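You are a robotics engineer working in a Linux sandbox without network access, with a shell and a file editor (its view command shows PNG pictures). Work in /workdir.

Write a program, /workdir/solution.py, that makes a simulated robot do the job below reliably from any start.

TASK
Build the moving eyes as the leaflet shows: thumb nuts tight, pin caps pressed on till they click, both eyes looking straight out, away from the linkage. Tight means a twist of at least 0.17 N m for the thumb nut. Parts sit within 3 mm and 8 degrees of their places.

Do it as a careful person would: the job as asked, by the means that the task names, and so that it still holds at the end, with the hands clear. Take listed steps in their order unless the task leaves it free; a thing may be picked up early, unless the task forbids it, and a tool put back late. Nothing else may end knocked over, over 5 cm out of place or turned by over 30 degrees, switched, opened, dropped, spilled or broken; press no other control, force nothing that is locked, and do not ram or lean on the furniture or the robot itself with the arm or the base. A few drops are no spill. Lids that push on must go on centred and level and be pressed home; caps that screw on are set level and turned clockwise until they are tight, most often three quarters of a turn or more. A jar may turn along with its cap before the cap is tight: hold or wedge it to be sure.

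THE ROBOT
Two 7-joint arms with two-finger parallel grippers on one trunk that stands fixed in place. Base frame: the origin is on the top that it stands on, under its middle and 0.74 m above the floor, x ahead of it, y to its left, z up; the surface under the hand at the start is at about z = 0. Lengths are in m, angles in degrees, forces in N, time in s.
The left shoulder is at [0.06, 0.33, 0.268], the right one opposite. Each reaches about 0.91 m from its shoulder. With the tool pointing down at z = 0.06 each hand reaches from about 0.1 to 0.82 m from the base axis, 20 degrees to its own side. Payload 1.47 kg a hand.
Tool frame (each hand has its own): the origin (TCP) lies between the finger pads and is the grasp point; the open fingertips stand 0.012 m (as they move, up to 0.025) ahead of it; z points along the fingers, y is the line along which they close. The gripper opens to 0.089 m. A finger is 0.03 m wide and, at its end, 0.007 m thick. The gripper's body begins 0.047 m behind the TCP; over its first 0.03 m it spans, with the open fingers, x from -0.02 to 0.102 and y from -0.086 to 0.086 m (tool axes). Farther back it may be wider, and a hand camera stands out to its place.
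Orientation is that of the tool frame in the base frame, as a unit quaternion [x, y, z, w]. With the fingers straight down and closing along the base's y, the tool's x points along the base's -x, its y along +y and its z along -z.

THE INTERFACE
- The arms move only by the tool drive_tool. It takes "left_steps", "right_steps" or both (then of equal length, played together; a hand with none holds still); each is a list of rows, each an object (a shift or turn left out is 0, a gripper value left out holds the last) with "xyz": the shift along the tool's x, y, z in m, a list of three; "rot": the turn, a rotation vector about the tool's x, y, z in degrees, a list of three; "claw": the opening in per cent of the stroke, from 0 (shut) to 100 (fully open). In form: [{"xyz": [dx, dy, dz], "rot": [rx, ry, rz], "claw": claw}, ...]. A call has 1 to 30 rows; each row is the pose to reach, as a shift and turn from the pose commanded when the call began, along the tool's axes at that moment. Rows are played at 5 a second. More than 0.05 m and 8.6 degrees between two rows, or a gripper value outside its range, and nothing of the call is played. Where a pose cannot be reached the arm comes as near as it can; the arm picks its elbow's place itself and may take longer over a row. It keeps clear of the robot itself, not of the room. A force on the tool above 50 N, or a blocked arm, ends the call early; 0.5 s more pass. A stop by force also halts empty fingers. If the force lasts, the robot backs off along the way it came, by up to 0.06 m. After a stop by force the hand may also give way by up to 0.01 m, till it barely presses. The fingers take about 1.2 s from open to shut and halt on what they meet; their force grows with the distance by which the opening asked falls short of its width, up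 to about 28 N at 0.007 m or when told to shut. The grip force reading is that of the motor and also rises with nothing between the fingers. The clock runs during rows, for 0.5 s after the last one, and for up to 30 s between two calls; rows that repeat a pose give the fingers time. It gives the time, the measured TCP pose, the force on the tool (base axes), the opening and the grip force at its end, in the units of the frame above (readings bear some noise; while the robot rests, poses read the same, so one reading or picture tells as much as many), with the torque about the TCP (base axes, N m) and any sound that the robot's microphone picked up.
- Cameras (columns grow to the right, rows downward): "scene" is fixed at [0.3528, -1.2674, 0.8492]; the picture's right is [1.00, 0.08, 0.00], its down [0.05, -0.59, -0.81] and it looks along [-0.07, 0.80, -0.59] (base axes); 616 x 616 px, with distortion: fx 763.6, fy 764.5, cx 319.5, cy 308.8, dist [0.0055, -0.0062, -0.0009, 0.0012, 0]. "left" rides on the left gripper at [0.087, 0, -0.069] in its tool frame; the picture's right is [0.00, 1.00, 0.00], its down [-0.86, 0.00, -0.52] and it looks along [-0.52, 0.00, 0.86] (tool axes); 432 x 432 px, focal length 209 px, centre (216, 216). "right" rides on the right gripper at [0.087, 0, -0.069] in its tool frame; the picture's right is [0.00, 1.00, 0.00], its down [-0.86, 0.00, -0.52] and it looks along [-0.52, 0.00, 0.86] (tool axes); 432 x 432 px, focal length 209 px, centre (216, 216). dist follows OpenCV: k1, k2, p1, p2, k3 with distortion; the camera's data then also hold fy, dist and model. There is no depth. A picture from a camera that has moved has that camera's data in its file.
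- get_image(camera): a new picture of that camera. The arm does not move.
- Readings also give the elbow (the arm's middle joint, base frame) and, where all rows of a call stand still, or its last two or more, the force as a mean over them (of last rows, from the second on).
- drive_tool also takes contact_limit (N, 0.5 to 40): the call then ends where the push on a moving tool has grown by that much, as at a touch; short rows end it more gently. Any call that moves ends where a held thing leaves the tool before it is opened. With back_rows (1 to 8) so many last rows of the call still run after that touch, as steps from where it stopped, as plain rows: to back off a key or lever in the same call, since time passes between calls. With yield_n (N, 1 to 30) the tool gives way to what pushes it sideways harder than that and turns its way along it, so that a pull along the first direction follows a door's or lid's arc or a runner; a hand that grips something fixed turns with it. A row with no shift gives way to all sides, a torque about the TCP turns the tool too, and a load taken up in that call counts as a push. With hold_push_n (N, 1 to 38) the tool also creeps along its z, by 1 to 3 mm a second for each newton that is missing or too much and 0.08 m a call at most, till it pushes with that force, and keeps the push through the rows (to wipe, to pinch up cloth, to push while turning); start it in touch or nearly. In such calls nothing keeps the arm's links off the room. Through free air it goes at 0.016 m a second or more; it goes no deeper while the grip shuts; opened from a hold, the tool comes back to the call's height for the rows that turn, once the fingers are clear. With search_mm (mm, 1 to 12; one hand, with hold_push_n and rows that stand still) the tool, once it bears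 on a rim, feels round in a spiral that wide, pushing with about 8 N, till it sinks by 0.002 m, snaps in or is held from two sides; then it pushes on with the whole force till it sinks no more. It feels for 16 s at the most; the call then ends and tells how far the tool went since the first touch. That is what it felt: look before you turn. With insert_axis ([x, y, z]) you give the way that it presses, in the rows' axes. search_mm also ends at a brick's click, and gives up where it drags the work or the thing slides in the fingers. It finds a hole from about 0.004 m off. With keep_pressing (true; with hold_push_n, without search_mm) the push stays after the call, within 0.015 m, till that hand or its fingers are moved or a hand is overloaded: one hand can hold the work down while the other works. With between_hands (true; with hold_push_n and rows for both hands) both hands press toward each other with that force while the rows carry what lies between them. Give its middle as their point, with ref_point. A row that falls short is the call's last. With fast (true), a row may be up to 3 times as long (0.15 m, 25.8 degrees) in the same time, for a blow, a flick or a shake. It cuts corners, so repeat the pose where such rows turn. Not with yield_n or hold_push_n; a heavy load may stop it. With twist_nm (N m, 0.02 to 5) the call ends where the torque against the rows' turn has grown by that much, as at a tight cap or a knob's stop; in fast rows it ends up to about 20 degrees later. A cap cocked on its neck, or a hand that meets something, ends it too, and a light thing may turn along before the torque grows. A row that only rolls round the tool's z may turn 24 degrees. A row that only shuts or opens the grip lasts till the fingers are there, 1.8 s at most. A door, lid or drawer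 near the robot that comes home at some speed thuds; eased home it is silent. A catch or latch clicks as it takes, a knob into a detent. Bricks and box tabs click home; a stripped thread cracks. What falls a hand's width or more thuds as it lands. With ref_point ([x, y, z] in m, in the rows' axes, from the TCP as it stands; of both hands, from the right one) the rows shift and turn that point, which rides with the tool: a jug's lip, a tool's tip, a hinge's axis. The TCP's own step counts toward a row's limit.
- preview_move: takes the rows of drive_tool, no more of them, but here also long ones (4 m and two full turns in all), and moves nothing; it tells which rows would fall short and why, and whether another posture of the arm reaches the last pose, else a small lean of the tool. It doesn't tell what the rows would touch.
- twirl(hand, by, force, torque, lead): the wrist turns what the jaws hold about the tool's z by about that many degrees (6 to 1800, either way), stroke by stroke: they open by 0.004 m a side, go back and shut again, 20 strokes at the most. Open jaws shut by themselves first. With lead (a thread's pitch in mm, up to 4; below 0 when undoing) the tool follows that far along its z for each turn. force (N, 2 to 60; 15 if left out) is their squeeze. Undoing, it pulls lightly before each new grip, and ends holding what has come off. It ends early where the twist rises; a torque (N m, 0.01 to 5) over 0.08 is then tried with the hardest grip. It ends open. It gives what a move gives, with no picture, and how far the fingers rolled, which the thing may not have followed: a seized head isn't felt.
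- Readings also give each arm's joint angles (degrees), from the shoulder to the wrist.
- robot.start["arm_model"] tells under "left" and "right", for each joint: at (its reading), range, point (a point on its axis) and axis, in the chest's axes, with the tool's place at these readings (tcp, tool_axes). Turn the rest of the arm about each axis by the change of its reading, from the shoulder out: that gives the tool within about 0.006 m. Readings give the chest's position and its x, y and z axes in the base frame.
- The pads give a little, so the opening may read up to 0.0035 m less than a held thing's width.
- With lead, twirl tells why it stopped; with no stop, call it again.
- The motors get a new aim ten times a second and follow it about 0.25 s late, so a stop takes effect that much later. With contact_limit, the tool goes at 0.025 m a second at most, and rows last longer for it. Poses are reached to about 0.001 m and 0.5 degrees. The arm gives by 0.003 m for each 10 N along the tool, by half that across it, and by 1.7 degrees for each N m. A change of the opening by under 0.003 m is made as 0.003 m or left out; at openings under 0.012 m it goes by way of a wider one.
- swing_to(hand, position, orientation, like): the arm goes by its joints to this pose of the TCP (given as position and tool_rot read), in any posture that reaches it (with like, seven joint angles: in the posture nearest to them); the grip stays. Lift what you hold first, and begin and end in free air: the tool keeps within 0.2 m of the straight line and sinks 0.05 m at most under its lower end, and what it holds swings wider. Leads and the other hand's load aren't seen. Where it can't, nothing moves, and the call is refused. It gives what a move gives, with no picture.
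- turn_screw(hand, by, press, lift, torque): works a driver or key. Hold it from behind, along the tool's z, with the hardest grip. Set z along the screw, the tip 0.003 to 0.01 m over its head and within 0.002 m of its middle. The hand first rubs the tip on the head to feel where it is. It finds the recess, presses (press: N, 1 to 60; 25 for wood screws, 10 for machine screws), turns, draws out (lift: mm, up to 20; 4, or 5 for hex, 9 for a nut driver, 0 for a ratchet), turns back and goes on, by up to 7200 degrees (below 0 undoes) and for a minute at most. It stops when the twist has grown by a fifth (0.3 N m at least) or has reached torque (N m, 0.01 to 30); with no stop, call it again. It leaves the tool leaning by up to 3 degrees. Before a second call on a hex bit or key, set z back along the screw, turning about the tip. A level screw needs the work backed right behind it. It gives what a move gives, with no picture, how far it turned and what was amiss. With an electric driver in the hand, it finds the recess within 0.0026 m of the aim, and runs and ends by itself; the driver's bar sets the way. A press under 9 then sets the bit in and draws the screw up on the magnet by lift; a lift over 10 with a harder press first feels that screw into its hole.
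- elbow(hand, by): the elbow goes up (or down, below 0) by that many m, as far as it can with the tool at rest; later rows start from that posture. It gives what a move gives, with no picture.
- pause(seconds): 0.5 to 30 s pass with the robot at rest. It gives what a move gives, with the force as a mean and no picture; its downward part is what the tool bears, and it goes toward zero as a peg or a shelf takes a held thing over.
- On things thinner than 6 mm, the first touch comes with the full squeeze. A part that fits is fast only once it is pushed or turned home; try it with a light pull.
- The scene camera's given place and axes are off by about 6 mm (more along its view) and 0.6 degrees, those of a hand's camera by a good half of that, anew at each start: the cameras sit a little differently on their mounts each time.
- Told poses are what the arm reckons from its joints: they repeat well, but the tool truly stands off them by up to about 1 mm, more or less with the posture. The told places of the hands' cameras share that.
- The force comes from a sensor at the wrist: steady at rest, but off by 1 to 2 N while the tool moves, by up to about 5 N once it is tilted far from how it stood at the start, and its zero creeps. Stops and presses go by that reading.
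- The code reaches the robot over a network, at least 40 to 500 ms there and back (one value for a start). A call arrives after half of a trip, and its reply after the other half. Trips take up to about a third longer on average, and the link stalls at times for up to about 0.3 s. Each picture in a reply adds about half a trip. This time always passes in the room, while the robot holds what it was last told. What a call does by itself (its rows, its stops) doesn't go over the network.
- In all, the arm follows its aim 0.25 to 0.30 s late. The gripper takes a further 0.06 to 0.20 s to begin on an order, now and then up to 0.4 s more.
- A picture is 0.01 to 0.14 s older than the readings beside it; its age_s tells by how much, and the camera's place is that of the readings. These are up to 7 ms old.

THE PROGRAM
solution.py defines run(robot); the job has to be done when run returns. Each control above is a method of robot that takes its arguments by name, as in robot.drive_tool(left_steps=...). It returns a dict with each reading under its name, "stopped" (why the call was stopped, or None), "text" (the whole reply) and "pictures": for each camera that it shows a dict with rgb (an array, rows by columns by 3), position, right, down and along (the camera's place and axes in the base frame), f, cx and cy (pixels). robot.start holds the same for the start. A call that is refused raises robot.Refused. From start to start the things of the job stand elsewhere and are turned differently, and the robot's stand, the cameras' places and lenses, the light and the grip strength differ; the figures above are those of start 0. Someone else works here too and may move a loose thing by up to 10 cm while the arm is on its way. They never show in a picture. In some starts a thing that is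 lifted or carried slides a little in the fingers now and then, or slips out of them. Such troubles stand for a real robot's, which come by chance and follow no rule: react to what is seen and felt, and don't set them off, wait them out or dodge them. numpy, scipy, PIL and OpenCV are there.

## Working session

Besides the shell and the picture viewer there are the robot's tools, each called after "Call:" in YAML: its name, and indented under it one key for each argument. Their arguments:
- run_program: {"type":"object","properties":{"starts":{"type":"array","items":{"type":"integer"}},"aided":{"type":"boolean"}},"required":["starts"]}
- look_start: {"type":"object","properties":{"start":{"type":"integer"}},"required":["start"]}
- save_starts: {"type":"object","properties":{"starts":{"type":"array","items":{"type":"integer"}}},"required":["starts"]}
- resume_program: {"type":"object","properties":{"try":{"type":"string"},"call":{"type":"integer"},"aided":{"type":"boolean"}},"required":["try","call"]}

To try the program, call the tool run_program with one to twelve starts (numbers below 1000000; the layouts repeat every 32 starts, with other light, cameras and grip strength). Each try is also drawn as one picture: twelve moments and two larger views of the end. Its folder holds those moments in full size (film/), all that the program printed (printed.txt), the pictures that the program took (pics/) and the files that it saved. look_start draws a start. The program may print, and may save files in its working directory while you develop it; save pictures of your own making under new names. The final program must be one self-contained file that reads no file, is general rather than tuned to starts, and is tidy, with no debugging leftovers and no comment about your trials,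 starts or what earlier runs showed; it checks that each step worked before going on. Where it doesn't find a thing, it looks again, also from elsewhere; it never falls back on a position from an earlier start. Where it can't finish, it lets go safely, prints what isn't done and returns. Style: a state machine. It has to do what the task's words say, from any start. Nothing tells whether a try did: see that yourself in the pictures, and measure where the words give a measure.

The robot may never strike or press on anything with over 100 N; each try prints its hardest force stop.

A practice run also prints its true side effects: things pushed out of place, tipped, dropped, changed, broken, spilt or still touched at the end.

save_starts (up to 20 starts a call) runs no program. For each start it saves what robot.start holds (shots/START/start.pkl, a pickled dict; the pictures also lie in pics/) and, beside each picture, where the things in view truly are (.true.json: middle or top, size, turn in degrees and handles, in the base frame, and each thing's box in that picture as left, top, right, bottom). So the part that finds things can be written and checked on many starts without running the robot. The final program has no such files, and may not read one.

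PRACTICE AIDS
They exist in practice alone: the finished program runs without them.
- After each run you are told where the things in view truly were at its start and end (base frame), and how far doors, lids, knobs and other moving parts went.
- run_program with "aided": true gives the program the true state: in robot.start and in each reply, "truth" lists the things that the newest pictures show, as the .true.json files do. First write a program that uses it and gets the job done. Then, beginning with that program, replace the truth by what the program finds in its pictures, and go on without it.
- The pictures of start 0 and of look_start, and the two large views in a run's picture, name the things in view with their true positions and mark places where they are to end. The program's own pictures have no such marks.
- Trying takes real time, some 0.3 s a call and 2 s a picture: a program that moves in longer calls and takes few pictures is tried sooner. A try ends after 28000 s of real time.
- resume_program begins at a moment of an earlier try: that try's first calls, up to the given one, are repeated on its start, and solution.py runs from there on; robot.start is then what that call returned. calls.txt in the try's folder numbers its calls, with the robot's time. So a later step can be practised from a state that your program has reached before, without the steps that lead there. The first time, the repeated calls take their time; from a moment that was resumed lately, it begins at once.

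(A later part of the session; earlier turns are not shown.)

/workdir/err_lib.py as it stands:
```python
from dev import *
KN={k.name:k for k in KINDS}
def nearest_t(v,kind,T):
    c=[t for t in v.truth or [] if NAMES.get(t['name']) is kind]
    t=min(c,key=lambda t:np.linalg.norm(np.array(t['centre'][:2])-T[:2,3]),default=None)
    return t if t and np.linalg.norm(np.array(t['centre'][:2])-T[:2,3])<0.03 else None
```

Call:
run_program:
  starts: [102,103,105,106,108,109,111,115,117,119,121,124]
  aided: true

```text
start 102: the program ran to its end; ended at 1528 s after 713 calls; force stops 0; side effects: none; picture: runs/041_start102/film.png
truly, at the start (base frame, m): eye drive plate middle [0.321, -0.221, 0.024], turned 48.0 degrees; white spacer middle [0.207, -0.015, 0.009], turned 36.0 degrees; blue eye lever middle [0.175, 0.12, 0.013], turned -129.0 degrees; eyeball middle [0.178, 0.036, 0.017], turned 28.0 degrees; white spacer middle [0.308, 0.07, 0.009], turned -93.0 degrees; blue eye lever middle [0.349, 0.241, 0.013], turned 74.0 degrees; eyeball middle [0.317, -0.03, 0.017], turned -17.0 degrees; gear motor middle [0.552, -0.379, 0.017], turned -132.0 degrees; motor strap middle [0.52, -0.257, 0.004], turned -112.0 degrees; orange crank wheel middle [0.709, -0.163, 0.014], turned -125.0 degrees; red tie bar middle [0.146, -0.074, 0.012], turned -19.0 degrees; green link middle [0.6, -0.211, 0.004], turned -57.0 degrees; thumb nut middle [0.39, -0.484, 0.007], turned -172.0 degrees; thumb nut middle [0.481, -0.159, 0.007], turned 67.0 degrees; pin cap middle [0.475, -0.071, 0.007], turned -74.0 degrees; pin cap middle [0.409, -0.028, 0.007], turned -172.0 degrees
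truly, at the end (base frame, m): eye drive plate middle [0.32, -0.22, 0.024], turned 49.0 degrees; white spacer middle [0.315, -0.312, 0.018], turned 41.0 degrees; blue eye lever middle [0.298, -0.297, 0.04], turned 138.0 degrees; eyeball middle [0.368, -0.252, 0.054], turned 49.0 degrees; white spacer middle [0.367, -0.252, 0.018], turned -140.0 degrees; blue eye lever middle [0.351, -0.237, 0.04], turned 139.0 degrees; eyeball middle [0.315, -0.313, 0.054], turned 48.0 degrees; gear motor middle [0.332, -0.149, 0.025], turned 49.0 degrees; motor strap middle [0.347, -0.131, 0.035], turned -41.0 degrees; orange crank wheel middle [0.316, -0.167, 0.047], turned 49.0 degrees; red tie bar middle [0.308, -0.253, 0.049], turned 49.0 degrees; green link middle [0.317, -0.214, 0.049], turned -104.0 degrees; thumb nut middle [0.37, -0.151, 0.045], turned -136.0 degrees; thumb nut middle [0.325, -0.111, 0.045], turned -151.0 degrees; pin cap middle [0.282, -0.282, 0.052], turned -113.0 degrees; pin cap middle [0.326, -0.175, 0.06], turned 167.0 degrees
The second nut is tight.
The first nut is tight.
The moving eyes are built.
real 1792s robot 1528s calls 713 pics 140

start 103: the program ran to its end; ended at 1257 s after 679 calls; force stops 0; side effects: none; picture: runs/041_start103/film.png
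truly, at the start (base frame, m): eye drive plate middle [0.315, -0.109, 0.024], turned -45.0 degrees; white spacer middle [0.202, -0.214, 0.009], turned 107.0 degrees; blue eye lever middle [0.183, 0.005, 0.013], turned -41.0 degrees; eyeball middle [0.098, 0.21, 0.017], turned 31.0 degrees; white spacer middle [0.283, 0.282, 0.009], turned -169.0 degrees; blue eye lever middle [0.039, -0.148, 0.013], turned 163.0 degrees; eyeball middle [0.203, 0.082, 0.017], turned 105.0 degrees; gear motor middle [0.484, -0.22, 0.017], turned -155.0 degrees; motor strap middle [0.43, -0.297, 0.004], turned -54.0 degrees; orange crank wheel middle [0.226, -0.285, 0.014], turned -135.0 degrees; red tie bar middle [0.141, 0.105, 0.012], turned -129.0 degrees; green link middle [0.32, -0.403, 0.004], turned -101.0 degrees; thumb nut middle [0.535, -0.296, 0.007], turned 30.0 degrees; thumb nut middle [0.587, -0.223, 0.007], turned -48.0 degrees; pin cap middle [0.21, 0.209, 0.007], turned 134.0 degrees; pin cap middle [0.244, 0.111, 0.007], turned 136.0 degrees
truly, at the end (base frame, m): eye drive plate middle [0.314, -0.111, 0.024], turned -46.0 degrees; white spacer middle [0.223, -0.098, 0.018], turned 115.0 degrees; blue eye lever middle [0.293, -0.139, 0.04], turned 48.0 degrees; eyeball middle [0.278, -0.155, 0.054], turned -42.0 degrees; white spacer middle [0.279, -0.155, 0.018], turned 163.0 degrees; blue eye lever middle [0.239, -0.081, 0.04], turned 48.0 degrees; eyeball middle [0.224, -0.098, 0.054], turned -44.0 degrees; gear motor middle [0.385, -0.128, 0.025], turned -46.0 degrees; motor strap middle [0.401, -0.145, 0.035], turned -136.0 degrees; orange crank wheel middle [0.368, -0.11, 0.047], turned -51.0 degrees; red tie bar middle [0.282, -0.093, 0.049], turned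 133.0 degrees; green link middle [0.32, -0.106, 0.049], turned -18.0 degrees; thumb nut middle [0.423, -0.125, 0.045], turned -140.0 degrees; thumb nut middle [0.38, -0.166, 0.045], turned -29.0 degrees; pin cap middle [0.254, -0.065, 0.052], turned 121.0 degrees; pin cap middle [0.309, -0.122, 0.052], turned 122.0 degrees
The second nut is tight.
The first nut is tight.
The moving eyes are built.
real 1548s robot 1257s calls 679 pics 140

start 105: the program ran to its end; ended at 931 s after 484 calls; force stops 0; side effects: none; picture: runs/041_start105/film.png
truly, at the start (base frame, m): eye drive plate middle [0.35, -0.144, 0.024], turned -45.0 degrees; white spacer middle [0.183, -0.003, 0.009], turned -75.0 degrees; blue eye lever middle [0.09, 0.163, 0.013], turned 136.0 degrees; eyeball middle [0.264, 0.021, 0.017], turned -82.0 degrees; white spacer middle [0.12, -0.178, 0.009], turned 171.0 degrees; blue eye lever middle [0.074, -0.084, 0.013], turned 31.0 degrees; eyeball middle [0.286, 0.107, 0.017], turned 43.0 degrees; gear motor middle [0.509, -0.111, 0.017], turned 105.0 degrees; motor strap middle [0.601, -0.226, 0.004], turned -175.0 degrees; orange crank wheel middle [0.346, -0.431, 0.014], turned -86.0 degrees; red tie bar middle [0.196, 0.089, 0.012], turned -34.0 degrees; green link middle [0.466, -0.292, 0.004], turned -43.0 degrees; thumb nut middle [0.243, -0.369, 0.007], turned 109.0 degrees; thumb nut middle [0.223, -0.222, 0.007], turned 32.0 degrees; pin cap middle [0.231, 0.197, 0.007], turned -115.0 degrees; pin cap middle [0.093, 0.068, 0.007], turned -177.0 degrees
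truly, at the end (base frame, m): eye drive plate middle [0.35, -0.144, 0.024], turned -45.0 degrees; white spacer middle [0.183, -0.003, 0.009], turned -75.0 degrees; blue eye lever middle [0.09, 0.163, 0.013], turned 136.0 degrees; eyeball middle [0.264, 0.021, 0.017], turned -82.0 degrees; white spacer middle [0.258, -0.133, 0.018], turned -159.0 degrees; blue eye lever middle [0.074, -0.084, 0.013], turned 31.0 degrees; eyeball middle [0.286, 0.107, 0.017], turned 43.0 degrees; gear motor middle [0.42, -0.16, 0.025], turned -45.0 degrees; motor strap middle [0.437, -0.176, 0.035], turned -135.0 degrees; orange crank wheel middle [0.346, -0.431, 0.014], turned -86.0 degrees; red tie bar middle [0.196, 0.089, 0.012], turned -34.0 degrees; green link middle [0.466, -0.292, 0.004], turned -43.0 degrees; thumb nut middle [0.459, -0.156, 0.045], turned -94.0 degrees; thumb nut middle [0.416, -0.198, 0.045], turned 41.0 degrees; pin cap middle [0.231, 0.197, 0.007], turned -115.0 degrees; pin cap middle [0.093, 0.068, 0.007], turned -177.0 degrees
strap, carry: the part slipped out of the right hand
The second nut is tight.
The first nut is tight.
first spacer, grasp: the spacer is not where it was
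Giving up: no spacer was found within reach.
Not done: second spacer, first lever, second lever, crank, tie bar, link, first lever's cap, second lever's cap, tie bar's cap, crank's cap, first eye
real 993s robot 931s calls 484 pics 116

start 106: the program ran to its end; ended at 1183 s after 667 calls; force stops 0; side effects: none; picture: runs/041_start106/film.png
truly, at the start (base frame, m): eye drive plate middle [0.351, -0.144, 0.024], turned -47.0 degrees; white spacer middle [0.355, 0.254, 0.009], turned -122.0 degrees; blue eye lever middle [0.126, 0.119, 0.013], turned 143.0 degrees; eyeball middle [0.455, -0.049, 0.017], turned 17.0 degrees; white spacer middle [0.414, -0.002, 0.009], turned 76.0 degrees; blue eye lever middle [0.181, 0.016, 0.013], turned 153.0 degrees; eyeball middle [0.286, 0.032, 0.017], turned -79.0 degrees; gear motor middle [0.407, -0.337, 0.017], turned 100.0 degrees; motor strap middle [0.535, -0.207, 0.004], turned -70.0 degrees; orange crank wheel middle [0.475, -0.294, 0.014], turned -10.0 degrees; red tie bar middle [0.159, -0.191, 0.012], turned 143.0 degrees; green link middle [0.613, -0.251, 0.004], turned 13.0 degrees; thumb nut middle [0.285, -0.284, 0.007], turned 81.0 degrees; thumb nut middle [0.422, -0.506, 0.007], turned -142.0 degrees; pin cap middle [0.375, 0.054, 0.007], turned -37.0 degrees; pin cap middle [0.202, 0.059, 0.007], turned 91.0 degrees
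truly, at the end (base frame, m): eye drive plate middle [0.349, -0.144, 0.024], turned -48.0 degrees; white spacer middle [0.312, -0.187, 0.018], turned -155.0 degrees; blue eye lever middle [0.329, -0.172, 0.04], turned 42.0 degrees; eyeball middle [0.312, -0.187, 0.054], turned -48.0 degrees; white spacer middle [0.258, -0.128, 0.018], turned 20.0 degrees; blue eye lever middle [0.275, -0.113, 0.04], turned 42.0 degrees; eyeball middle [0.259, -0.129, 0.054], turned -48.0 degrees; gear motor middle [0.419, -0.163, 0.025], turned -48.0 degrees; motor strap middle [0.435, -0.181, 0.035], turned -138.0 degrees; orange crank wheel middle [0.403, -0.146, 0.047], turned -46.0 degrees; red tie bar middle [0.319, -0.128, 0.049], turned 132.0 degrees; green link middle [0.356, -0.142, 0.049], turned 161.0 degrees; thumb nut middle [0.413, -0.202, 0.045], turned 86.0 degrees; thumb nut middle [0.457, -0.161, 0.045], turned 52.0 degrees; pin cap middle [0.319, -0.128, 0.06], turned -95.0 degrees; pin cap middle [0.394, -0.155, 0.06], turned 50.0 degrees
The second nut is tight.
The first nut is tight.
The moving eyes are built.
real 1469s robot 1183s calls 667 pics 137

start 108: the program ran to its end; ended at 1396 s after 739 calls; force stops 1, the hardest at 50 N; side effects: none; picture: runs/041_start108/film.png
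truly, at the start (base frame, m): eye drive plate middle [0.35, -0.144, 0.024], turned -45.0 degrees; white spacer middle [0.288, 0.029, 0.009], turned 9.0 degrees; blue eye lever middle [0.353, 0.194, 0.013], turned 66.0 degrees; eyeball middle [0.209, 0.016, 0.017], turned -10.0 degrees; white spacer middle [0.089, 0.069, 0.009], turned 91.0 degrees; blue eye lever middle [0.171, 0.129, 0.013], turned 1.0 degrees; eyeball middle [0.447, -0.045, 0.017], turned -102.0 degrees; gear motor middle [0.187, -0.256, 0.017], turned 5.0 degrees; motor strap middle [0.411, -0.309, 0.004], turned -162.0 degrees; orange crank wheel middle [0.519, -0.421, 0.014], turned 143.0 degrees; red tie bar middle [0.11, -0.138, 0.012], turned 125.0 degrees; green link middle [0.59, -0.242, 0.004], turned 162.0 degrees; thumb nut middle [0.375, -0.382, 0.007], turned -147.0 degrees; thumb nut middle [0.53, -0.128, 0.007], turned 87.0 degrees; pin cap middle [0.209, -0.171, 0.007], turned -162.0 degrees; pin cap middle [0.196, -0.076, 0.007], turned 171.0 degrees
truly, at the end (base frame, m): eye drive plate middle [0.349, -0.146, 0.024], turned -46.0 degrees; white spacer middle [0.258, -0.133, 0.018], turned 6.0 degrees; blue eye lever middle [0.329, -0.175, 0.04], turned 44.0 degrees; eyeball middle [0.258, -0.133, 0.054], turned -46.0 degrees; white spacer middle [0.313, -0.191, 0.018], turned -71.0 degrees; blue eye lever middle [0.274, -0.117, 0.04], turned 44.0 degrees; eyeball middle [0.312, -0.19, 0.054], turned -46.0 degrees; gear motor middle [0.419, -0.164, 0.025], turned -47.0 degrees; motor strap middle [0.436, -0.18, 0.035], turned -136.0 degrees; orange crank wheel middle [0.403, -0.147, 0.047], turned -45.0 degrees; red tie bar middle [0.318, -0.13, 0.049], turned 133.0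 degrees; green link middle [0.356, -0.143, 0.049], turned 161.0 degrees; thumb nut middle [0.414, -0.202, 0.045], turned -135.0 degrees; thumb nut middle [0.457, -0.16, 0.045], turned -130.0 degrees; pin cap middle [0.345, -0.159, 0.052], turned -150.0 degrees; pin cap middle [0.318, -0.13, 0.06], turned 180.0 degrees
second nut, grasp: the thumb nut is not where it was
The second nut is tight.
The first nut is tight.
The moving eyes are built.
real 1798s robot 1396s calls 739 pics 145

start 109: the program ran to its end; ended at 2259 s after 1308 calls; force stops 0; side effects: none; picture: runs/041_start109/film.png
truly, at the start (base frame, m): eye drive plate middle [0.346, -0.149, 0.024], turned -90.0 degrees; white spacer middle [0.33, 0.034, 0.009], turned 32.0 degrees; blue eye lever middle [0.163, -0.157, 0.013], turned 46.0 degrees; eyeball middle [0.484, -0.239, 0.017], turned 43.0 degrees; white spacer middle [0.447, 0.146, 0.009], turned -122.0 degrees; blue eye lever middle [0.466, 0.006, 0.013], turned -84.0 degrees; eyeball middle [0.541, 0.118, 0.017], turned 109.0 degrees; gear motor middle [0.168, -0.282, 0.017], turned -83.0 degrees; motor strap middle [0.494, -0.097, 0.004], turned 80.0 degrees; orange crank wheel middle [0.408, -0.35, 0.014], turned -24.0 degrees; red tie bar middle [0.251, 0.133, 0.012], turned 89.0 degrees; green link middle [0.477, -0.379, 0.004], turned -75.0 degrees; thumb nut middle [0.364, -0.411, 0.007], turned -14.0 degrees; thumb nut middle [0.59, -0.412, 0.007], turned -148.0 degrees; pin cap middle [0.381, 0.07, 0.007], turned 169.0 degrees; pin cap middle [0.395, 0.215, 0.007], turned -164.0 degrees
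truly, at the end (base frame, m): eye drive plate middle [0.345, -0.15, 0.024], turned -90.0 degrees; white spacer middle [0.289, -0.077, 0.018], turned 7.0 degrees; blue eye lever middle [0.311, -0.157, 0.04], turned 1.0 degrees; eyeball middle [0.288, -0.077, 0.054], turned -92.0 degrees; white spacer middle [0.289, -0.157, 0.018], turned -169.0 degrees; blue eye lever middle [0.311, -0.077, 0.04], turned -1.0 degrees; eyeball middle [0.288, -0.157, 0.054], turned -89.0 degrees; gear motor middle [0.384, -0.211, 0.025], turned -91.0 degrees; motor strap middle [0.384, -0.235, 0.035], turned 180.0 degrees; orange crank wheel middle [0.384, -0.187, 0.047], turned -93.0 degrees; red tie bar middle [0.333, -0.117, 0.049], turned 90.0 degrees; green link middle [0.352, -0.152, 0.049], turned -62.0 degrees; thumb nut middle [0.353, -0.235, 0.045], turned 11.0 degrees; thumb nut middle [0.413, -0.235, 0.045], turned -149.0 degrees; pin cap middle [0.333, -0.157, 0.052], turned 152.0 degrees; pin cap middle [0.333, -0.117, 0.06], turned 152.0 degrees
motor, grasp: the part slipped out of the left hand
second nut, approach: the thumb nut does not stand upright
second nut, approach: the thumb nut does not stand upright
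second nut, approach: the thumb nut does not stand upright
second nut, approach: the thumb nut does not stand upright
second nut, approach: the thumb nut does not stand upright
second nut, approach: the thumb nut does not stand upright
second nut, approach: the thumb nut does not stand upright
second nut, approach: the thumb nut does not stand upright
second nut, approach: the thumb nut does not stand upright
second nut, approach: the thumb nut does not stand upright
second nut, approach: the thumb nut does not stand upright
second nut, approach: the thumb nut does not stand upright
second nut, approach: the thumb nut does not stand upright
second nut, approach: the thumb nut does not stand upright
second nut, approach: the thumb nut does not stand upright
The second nut is tight.
The first nut is tight.
crank, insert: the crank wheel does not go down
The moving eyes are built.
real 2303s robot 2259s calls 1308 pics 284

start 111: the program ran to its end; ended at 1679 s after 937 calls; force stops 0; side effects: none; picture: runs/041_start111/film.png
truly, at the start (base frame, m): eye drive plate middle [0.296, 0.301, 0.024], turned -90.0 degrees; white spacer middle [0.159, 0.402, 0.009], turned -3.0 degrees; blue eye lever middle [0.24, 0.462, 0.013], turned 153.0 degrees; eyeball middle [0.425, 0.327, 0.017], turned -109.0 degrees; white spacer middle [0.277, 0.515, 0.009], turned -59.0 degrees; blue eye lever middle [0.346, 0.59, 0.013], turned 35.0 degrees; eyeball middle [0.212, 0.613, 0.017], turned 156.0 degrees; gear motor middle [0.115, 0.189, 0.017], turned 88.0 degrees; motor strap middle [0.428, 0.227, 0.004], turned 119.0 degrees; orange crank wheel middle [0.249, 0.118, 0.014], turned 166.0 degrees; red tie bar middle [0.541, 0.577, 0.012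], turned 23.0 degrees; green link middle [0.381, 0.141, 0.004], turned 25.0 degrees; thumb nut middle [0.302, 0.072, 0.007], turned 170.0 degrees; thumb nut middle [0.418, -0.014, 0.007], turned 147.0 degrees; pin cap middle [0.317, 0.511, 0.007], turned -150.0 degrees; pin cap middle [0.196, 0.543, 0.007], turned -171.0 degrees
truly, at the end (base frame, m): eye drive plate middle [0.295, 0.3, 0.024], turned -90.0 degrees; white spacer middle [0.238, 0.293, 0.018], turned -69.0 degrees; blue eye lever middle [0.261, 0.294, 0.04], turned 2.0 degrees; eyeball middle [0.239, 0.373, 0.054], turned -88.0 degrees; white spacer middle [0.238, 0.373, 0.018], turned 111.0 degrees; blue eye lever middle [0.262, 0.374, 0.04], turned 2.0 degrees; eyeball middle [0.239, 0.294, 0.054], turned -88.0 degrees; gear motor middle [0.333, 0.238, 0.025], turned -91.0 degrees; motor strap middle [0.334, 0.215, 0.035], turned 180.0 degrees; orange crank wheel middle [0.334, 0.262, 0.047], turned -95.0 degrees; red tie bar middle [0.284, 0.335, 0.049], turned -90.0 degrees; green link middle [0.302, 0.299, 0.049], turned 117.0 degrees; thumb nut middle [0.303, 0.215, 0.045], turned 179.0 degrees; thumb nut middle [0.363, 0.214, 0.045], turned 142.0 degrees; pin cap middle [0.284, 0.335, 0.06], turned -84.0 degrees; pin cap middle [0.321, 0.263, 0.06], turned 45.0 degrees
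The second nut is tight.
The first nut is tight.
first spacer, insert: the spacer does not go down
The moving eyes are built.
real 2008s robot 1679s calls 937 pics 166

start 115: the program ran to its end; ended at 1658 s after 858 calls; force stops 0; side effects: none; picture: runs/041_start115/film.png
truly, at the start (base frame, m): eye drive plate middle [0.35, -0.144, 0.024], turned -45.0 degrees; white spacer middle [0.054, -0.121, 0.009], turned 17.0 degrees; blue eye lever middle [0.427, -0.025, 0.013], turned 53.0 degrees; eyeball middle [0.257, 0.057, 0.017], turned -1.0 degrees; white spacer middle [0.154, -0.154, 0.009], turned -117.0 degrees; blue eye lever middle [0.253, 0.17, 0.013], turned 76.0 degrees; eyeball middle [0.229, -0.226, 0.017], turned -64.0 degrees; gear motor middle [0.54, -0.19, 0.017], turned 41.0 degrees; motor strap middle [0.426, -0.346, 0.004], turned -28.0 degrees; orange crank wheel middle [0.464, -0.28, 0.014], turned -104.0 degrees; red tie bar middle [0.144, 0.028, 0.012], turned -70.0 degrees; green link middle [0.682, -0.209, 0.004], turned 161.0 degrees; thumb nut middle [0.574, -0.339, 0.007], turned -27.0 degrees; thumb nut middle [0.447, -0.51, 0.007], turned 0.0 degrees; pin cap middle [0.19, -0.058, 0.007], turned -171.0 degrees; pin cap middle [0.249, -0.007, 0.007], turned 51.0 degrees
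truly, at the end (base frame, m): eye drive plate middle [0.35, -0.145, 0.024], turned -45.0 degrees; white spacer middle [0.315, -0.19, 0.018], turned 41.0 degrees; blue eye lever middle [0.332, -0.175, 0.04], turned 42.0 degrees; eyeball middle [0.315, -0.191, 0.054], turned -48.0 degrees; white spacer middle [0.259, -0.134, 0.018], turned -92.0 degrees; blue eye lever middle [0.275, -0.118, 0.04], turned 43.0 degrees; eyeball middle [0.259, -0.134, 0.054], turned -46.0 degrees; gear motor middle [0.421, -0.161, 0.025], turned -46.0 degrees; motor strap middle [0.438, -0.177, 0.035], turned 45.0 degrees; orange crank wheel middle [0.404, -0.144, 0.047], turned -45.0 degrees; red tie bar middle [0.32, -0.132, 0.049], turned -45.0 degrees; green link middle [0.357, -0.142, 0.049], turned -16.0 degrees; thumb nut middle [0.416, -0.199, 0.045], turned 1.0 degrees; thumb nut middle [0.459, -0.157, 0.045], turned 52.0 degrees; pin cap middle [0.292, -0.103, 0.052], turned -157.0 degrees; pin cap middle [0.349, -0.16, 0.052], turned 14.0 degrees
second nut, grasp: the part slipped out of the right hand
The second nut is tight.
The first nut is tight.
crank, insert: the crank wheel does not go down
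The moving eyes are built.
real 1864s robot 1658s calls 858 pics 174

start 117: the program ran to its end; ended at 1419 s after 739 calls; force stops 0; side effects: none; picture: runs/041_start117/film.png
truly, at the start (base frame, m): eye drive plate middle [0.338, -0.14, 0.024], turned -43.0 degrees; white spacer middle [0.113, -0.164, 0.009], turned 37.0 degrees; blue eye lever middle [0.21, -0.037, 0.013], turned 46.0 degrees; eyeball middle [0.143, 0.186, 0.017], turned -122.0 degrees; white spacer middle [0.205, -0.179, 0.009], turned 8.0 degrees; blue eye lever middle [0.191, 0.003, 0.013], turned 56.0 degrees; eyeball middle [0.19, 0.099, 0.017], turned -106.0 degrees; gear motor middle [0.404, -0.012, 0.017], turned 137.0 degrees; motor strap middle [0.176, -0.25, 0.004], turned -14.0 degrees; orange crank wheel middle [0.457, -0.374, 0.014], turned 5.0 degrees; red tie bar middle [0.084, 0.076, 0.012], turned 121.0 degrees; green link middle [0.545, -0.285, 0.004], turned -147.0 degrees; thumb nut middle [0.587, -0.325, 0.007], turned 30.0 degrees; thumb nut middle [0.516, -0.133, 0.007], turned -153.0 degrees; pin cap middle [0.254, 0.142, 0.007], turned 66.0 degrees; pin cap middle [0.327, 0.066, 0.007], turned -148.0 degrees
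truly, at the end (base frame, m): eye drive plate middle [0.338, -0.141, 0.024], turned -44.0 degrees; white spacer middle [0.246, -0.132, 0.018], turned 47.0 degrees; blue eye lever middle [0.262, -0.115, 0.04], turned 47.0 degrees; eyeball middle [0.304, -0.188, 0.054], turned -44.0 degrees; white spacer middle [0.304, -0.187, 0.018], turned 12.0 degrees; blue eye lever middle [0.32, -0.171, 0.04], turned 46.0 degrees; eyeball middle [0.246, -0.132, 0.054], turned -43.0 degrees; gear motor middle [0.409, -0.156, 0.025], turned -44.0 degrees; motor strap middle [0.426, -0.172, 0.035], turned 46.0 degrees; orange crank wheel middle [0.392, -0.139, 0.047], turned -42.0 degrees; red tie bar middle [0.306, -0.127, 0.049], turned 136.0 degrees; green link middle [0.344, -0.138, 0.049], turned -16.0 degrees; thumb nut middle [0.447, -0.151, 0.045], turned -152.0 degrees; thumb nut middle [0.405, -0.194, 0.045], turned -166.0 degrees; pin cap middle [0.306, -0.127, 0.06], turned 32.0 degrees; pin cap middle [0.335, -0.155, 0.052], turned -176.0 degrees
motor, grasp: the gear motor is not where it was
The second nut is tight.
The first nut is tight.
The moving eyes are built.
real 1708s robot 1419s calls 739 pics 149

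start 119: the program ran to its end; ended at 1548 s after 741 calls; force stops 0; side effects: none; picture: runs/041_start119/film.png
truly, at the start (base frame, m): eye drive plate middle [0.296, -0.233, 0.024], turned 48.0 degrees; white spacer middle [0.465, -0.199, 0.009], turned 46.0 degrees; blue eye lever middle [0.416, -0.141, 0.013], turned 131.0 degrees; eyeball middle [0.148, -0.08, 0.017], turned 146.0 degrees; white spacer middle [0.28, 0.12, 0.009], turned 127.0 degrees; blue eye lever middle [0.249, -0.082, 0.013], turned -96.0 degrees; eyeball middle [0.445, -0.057, 0.017], turned 142.0 degrees; gear motor middle [0.499, -0.261, 0.017], turned -6.0 degrees; motor strap middle [0.345, -0.022, 0.004], turned -130.0 degrees; orange crank wheel middle [0.616, -0.271, 0.014], turned 106.0 degrees; red tie bar middle [0.143, 0.123, 0.012], turned -136.0 degrees; green link middle [0.478, -0.397, 0.004], turned 146.0 degrees; thumb nut middle [0.344, -0.446, 0.007], turned -107.0 degrees; thumb nut middle [0.393, -0.405, 0.007], turned 180.0 degrees; pin cap middle [0.165, 0.008, 0.007], turned 47.0 degrees; pin cap middle [0.226, 0.11, 0.007], turned 168.0 degrees
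truly, at the end (base frame, m): eye drive plate middle [0.295, -0.236, 0.024], turned 49.0 degrees; white spacer middle [0.29, -0.328, 0.018], turned 25.0 degrees; blue eye lever middle [0.272, -0.313, 0.04], turned 141.0 degrees; eyeball middle [0.289, -0.327, 0.054], turned 51.0 degrees; white spacer middle [0.342, -0.267, 0.018], turned 101.0 degrees; blue eye lever middle [0.325, -0.253, 0.04], turned 140.0 degrees; eyeball middle [0.343, -0.268, 0.054], turned 51.0 degrees; gear motor middle [0.306, -0.164, 0.025], turned 49.0 degrees; motor strap middle [0.321, -0.146, 0.035], turned 139.0 degrees; orange crank wheel middle [0.29, -0.182, 0.047], turned 50.0 degrees; red tie bar middle [0.281, -0.268, 0.049], turned -131.0 degrees; green link middle [0.291, -0.229, 0.049], turned 76.0 degrees; thumb nut middle [0.299, -0.126, 0.045], turned 110.0 degrees; thumb nut middle [0.344, -0.165, 0.045], turned -161.0 degrees; pin cap middle [0.308, -0.239, 0.052], turned 51.0 degrees; pin cap middle [0.255, -0.299, 0.052], turned 151.0 degrees
The second nut is tight.
The first nut is tight.
The moving eyes are built.
real 1928s robot 1548s calls 741 pics 144

start 121: the program ran to its end; ended at 1278 s after 691 calls; force stops 0; side effects: none; picture: runs/041_start121/film.png
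truly, at the start (base frame, m): eye drive plate middle [0.337, -0.129, 0.024], turned -44.0 degrees; white spacer middle [0.213, 0.159, 0.009], turned 98.0 degrees; blue eye lever middle [0.229, 0.006, 0.013], turned -157.0 degrees; eyeball middle [0.23, -0.228, 0.017], turned 61.0 degrees; white spacer middle [0.276, 0.043, 0.009], turned -137.0 degrees; blue eye lever middle [0.105, -0.21, 0.013], turned -39.0 degrees; eyeball middle [0.366, 0.257, 0.017], turned 161.0 degrees; gear motor middle [0.419, -0.443, 0.017], turned -20.0 degrees; motor strap middle [0.666, -0.19, 0.004], turned 26.0 degrees; orange crank wheel middle [0.383, -0.313, 0.014], turned 19.0 degrees; red tie bar middle [0.42, -0.008, 0.012], turned 158.0 degrees; green link middle [0.527, -0.223, 0.004], turned -48.0 degrees; thumb nut middle [0.436, -0.281, 0.007], turned -166.0 degrees; thumb nut middle [0.598, -0.327, 0.007], turned -176.0 degrees; pin cap middle [0.528, -0.123, 0.007], turned 81.0 degrees; pin cap middle [0.122, -0.143, 0.007], turned -98.0 degrees
truly, at the end (base frame, m): eye drive plate middle [0.336, -0.13, 0.024], turned -45.0 degrees; white spacer middle [0.301, -0.175, 0.018], turned 51.0 degrees; blue eye lever middle [0.26, -0.103, 0.04], turned 45.0 degrees; eyeball middle [0.244, -0.119, 0.054], turned -46.0 degrees; white spacer middle [0.245, -0.119, 0.018], turned -144.0 degrees; blue eye lever middle [0.317, -0.159, 0.04], turned 46.0 degrees; eyeball middle [0.301, -0.175, 0.054], turned -45.0 degrees; gear motor middle [0.406, -0.146, 0.025], turned -45.0 degrees; motor strap middle [0.423, -0.162, 0.035], turned 45.0 degrees; orange crank wheel middle [0.39, -0.129, 0.047], turned -45.0 degrees; red tie bar middle [0.304, -0.115, 0.049], turned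 135.0 degrees; green link middle [0.342, -0.126, 0.049], turned -17.0 degrees; thumb nut middle [0.402, -0.185, 0.045], turned 105.0 degrees; thumb nut middle [0.445, -0.142, 0.045], turned 3.0 degrees; pin cap middle [0.276, -0.087, 0.052], turned 100.0 degrees; pin cap middle [0.332, -0.143, 0.052], turned -67.0 degrees
The second nut is tight.
The first nut is tight.
The moving eyes are built.
real 1541s robot 1278s calls 691 pics 141

start 124: the program ran to its end; ended at 1234 s after 685 calls; force stops 0; side effects: none; picture: runs/041_start124/film.png
truly, at the start (base frame, m): eye drive plate middle [0.328, -0.209, 0.024], turned -46.0 degrees; white spacer middle [0.106, 0.049, 0.009], turned -32.0 degrees; blue eye lever middle [0.391, -0.026, 0.013], turned 114.0 degrees; eyeball middle [0.317, 0.204, 0.017], turned -78.0 degrees; white spacer middle [0.291, 0.117, 0.009], turned -146.0 degrees; blue eye lever middle [0.199, 0.09, 0.013], turned -126.0 degrees; eyeball middle [0.131, -0.064, 0.017], turned 128.0 degrees; gear motor middle [0.685, -0.234, 0.017], turned 10.0 degrees; motor strap middle [0.571, -0.313, 0.004], turned 48.0 degrees; orange crank wheel middle [0.441, -0.49, 0.014], turned 3.0 degrees; red tie bar middle [0.249, -0.026, 0.012], turned -135.0 degrees; green link middle [0.451, -0.315, 0.004], turned 79.0 degrees; thumb nut middle [0.447, -0.094, 0.007], turned -131.0 degrees; thumb nut middle [0.49, -0.139, 0.007], turned -143.0 degrees; pin cap middle [0.162, 0.126, 0.007], turned -54.0 degrees; pin cap middle [0.311, 0.052, 0.007], turned 166.0 degrees
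truly, at the end (base frame, m): eye drive plate middle [0.327, -0.207, 0.024], turned -46.0 degrees; white spacer middle [0.291, -0.252, 0.018], turned -15.0 degrees; blue eye lever middle [0.252, -0.179, 0.04], turned 44.0 degrees; eyeball middle [0.291, -0.253, 0.054], turned -47.0 degrees; blue eye lever middle [0.308, -0.237, 0.04], turned 43.0 degrees; eyeball middle [0.236, -0.195, 0.054], turned -46.0 degrees; gear motor middle [0.397, -0.224, 0.025], turned -46.0 degrees; motor strap middle [0.413, -0.242, 0.035], turned 44.0 degrees; orange crank wheel middle [0.381, -0.207, 0.047], turned -44.0 degrees; red tie bar middle [0.296, -0.192, 0.049], turned 134.0 degrees; green link middle [0.334, -0.204, 0.049], turned 163.0 degrees; thumb nut middle [0.392, -0.263, 0.046], turned 30.0 degrees; thumb nut middle [0.435, -0.221, 0.045], turned 93.0 degrees; pin cap middle [0.372, -0.216, 0.06], turned -99.0 degrees; pin cap middle [0.268, -0.164, 0.052], turned 150.0 degrees; pin cap middle [0.296, -0.192, 0.06], turned -147.0 degrees
The second nut is tight.
The first nut is tight.
first lever, grasp: the eye lever is not where it was
The moving eyes are built.
real 1535s robot 1234s calls 685 pics 143
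```

```bash
cd /workdir; cat ev.py d66.py show.py d65.py; python3 ev.py 041_start105 '^(4|5):' | head -70
```

```text
import sys,re,pickle,glob
import numpy as np
d='runs/'+sys.argv[1]; pat=sys.argv[2] if len(sys.argv)>2 else '.'; full=len(sys.argv)>3
D=pickle.load(open(d+'/log.pkl','rb')); t=0;v0=0
for e in D['events']:
    if re.search(pat,e['tag']):
        m=e['snap'] and e['snap']['move']
        x=f" {m['hand'][0]} turn{m['turn']} lean{m['lean']} hold{m['hold']} st{m['seat_turn']} sc{m['score']:.2f} {m['pose'][:2,3].round(3)} {'' if m['spot'] is None else m['spot'][:2,3].round(2)}" if m and 'choose' in e['tag'] else ''
        print(f"{e['tag']} n{e['n0']}-{e['n']} v{v0}-{e['views']} real{e['real']:.0f} cpu{e['cpu']:.0f} dt{e['t']-t:.0f}{x}",e['out'] if not e['out'].startswith('State') else '')
        if full:
            for c in D['calls']:
                if e['n0']<c[0]<=e['n'] and c[1] not in('get_image','preview_move'):
                    h='left' if 'left_steps' in c[2] or c[2].get('hand')=='left' else 'right'; r=c[3]
                    print('   ',c[0],c[1][:5],h[0],{k:(len(v) if 'steps' in k else v) for k,v in c[2].items() if k!='hand'},np.array(r[h+'_position']).round(4),'F',r[h+'_ft_force'],'w',r[h+'_grip_width'],r['stopped'] or '',r.get('heard',''))
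    t=e['t']; v0=e['views']
# events with truth of the moved kind
from err_lib import *
import sys,re
V,D=load('runs/'+sys.argv[1]); pat=sys.argv[2]; v0=0
for e in D['events']:
    if re.search(pat,e['tag']) and not e['tag'].endswith('choose'):
        s=e['snap']; m=s['move']; kind=STEPS[min(16,int(e['tag'].split(':')[0]))].kind
        tr=''
        if e['views']>v0:
            tr=' '.join(f"({t['centre'][0]:.3f},{t['centre'][1]:.3f},{t['centre'][2]:.3f} y{t['yaw']:.0f} t{t.get('tilt',0):.0f})" for t in V[e['views']-1].truth if NAMES.get(t['name']) is kind)
        f=s['missing'] and s['missing'][3]
        f=f" found {f[0][:3,3].round(3)} t{tilt_of(f[0]):.0f} y{yaw_of(f[0]):.0f} m{f[1]:.2f}" if f else ''
        print(f"{e['tag'].split(':')[1]} n{e['n']} v{e['views']} {m and m['hand'][0]}{f}",e['out'][:60] if not e['out'].startswith('State') else '',tr)
    v0=e['views']
import sys,re
from dev import *
V,D=load(sys.argv[1]); pat=sys.argv[2]; cols=int(sys.argv[3]) if len(sys.argv)>3 else 4; sc=float(sys.argv[4]) if len(sys.argv)>4 else 1
ims=[]
for v in V:
    if re.search(pat,v.tag) or re.fullmatch(pat,'#%d'%v.index):
        im=(255*(v.rgb[:360,:,::-1]/220.).clip(0,1)**0.7).astype(np.uint8).copy()
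        cv2.putText(im,f'{v.index} {v.tag}',(4,350),0,0.55,(0,255,255),1); ims.append(im)
cv2.imwrite('tmp/a.png',tile(ims[:24],cols,sc))
import pickle,sys,numpy as np
np.set_printoptions(precision=1,suppress=True,linewidth=200)
D=pickle.load(open(f'runs/{sys.argv[1]}/log.pkl','rb'))
for i,c in enumerate(D['calls']):
    s=c[3].get('stopped') or ''
    if 'passed its limit' in s: print(c[0],c[4],c[1],s[:200])
4:choose n361-361 v92-92 real0 cpu0 dt0 l turn225 lean0 hold0 st75 sc0.97 [ 0.301 -0.291]  
4:tighten n361-376 v92-93 real71 cpu1 dt52 
4:choose n376-376 v93-93 real0 cpu0 dt0 l turn300 lean0 hold0 st0.0 sc0.98 [ 0.458 -0.157]  
4:tighten n376-389 v93-94 real54 cpu1 dt44 
4:choose n389-389 v94-94 real0 cpu0 dt0 l turn195 lean0 hold0 st90 sc0.97 [ 0.119 -0.178]  
4:approach n389-394 v94-95 real4 cpu0 dt6 
4:grasp n394-397 v95-96 real3 cpu0 dt5 Trouble('the spacer is not where it was')
4:recover n397-399 v96-97 real2 cpu0 dt2 
4:choose n399-399 v97-97 real0 cpu0 dt0 l turn285 lean0 hold0 st105 sc0.97 [ 0.028 -0.176]  
4:approach n399-404 v97-98 real6 cpu0 dt9 
4:grasp n404-409 v98-99 real5 cpu0 dt8 
4:carry n409-413 v99-100 real3 cpu0 dt3 
4:aim n413-416 v100-101 real3 cpu0 dt3 
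4:insert n416-417 v101-101 real8 cpu0 dt6 
4:release n417-419 v101-101 real2 cpu0 dt2 
4:verify n419-420 v101-102 real1 cpu0 dt0 
5:choose n420-420 v102-102 real1 cpu1 dt0 
5:search n420-430 v102-103 real11 cpu1 dt17 
5:choose n430-430 v103-103 real1 cpu1 dt0 
5:search n430-434 v103-104 real5 cpu0 dt7 
5:choose n434-434 v104-104 real1 cpu1 dt0 
5:search n434-438 v104-105 real6 cpu0 dt8 
5:choose n438-438 v105-105 real1 cpu1 dt0 
5:search n438-442 v105-106 real5 cpu0 dt7 
5:choose n442-442 v106-106 real1 cpu1 dt0 
5:search n442-445 v106-107 real3 cpu0 dt4 
5:choose n445-445 v107-107 real1 cpu1 dt0 
5:search n445-449 v107-108 real4 cpu0 dt6 
5:choose n449-449 v108-108 real1 cpu1 dt0 
5:search n449-453 v108-109 real4 cpu1 dt5 
5:choose n453-453 v109-109 real1 cpu1 dt0 
5:search n453-457 v109-110 real4 cpu1 dt5 
5:choose n457-457 v110-110 real1 cpu1 dt0 
5:search n457-461 v110-111 real4 cpu0 dt5 
5:choose n461-461 v111-111 real1 cpu1 dt0 
5:search n461-465 v111-112 real4 cpu0 dt7 
5:choose n465-465 v112-112 real1 cpu1 dt0 
5:search n465-469 v112-113 real5 cpu1 dt7 
5:choose n469-469 v113-113 real1 cpu1 dt0 
5:search n469-473 v113-114 real4 cpu1 dt5 
5:choose n473-473 v114-114 real1 cpu1 dt0 
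5:search n473-477 v114-115 real4 cpu0 dt6 
5:choose n477-477 v115-115 real1 cpu1 dt0 
5:search n477-481 v115-116 real3 cpu0 dt4 
5:choose n481-481 v116-116 real1 cpu1 dt0 
5:search n481-481 v116-116 real0 cpu0 dt0 GiveUp('no spacer was found within reach')
5:retire n481-484 v116-116 real7 cpu0 dt8 
```

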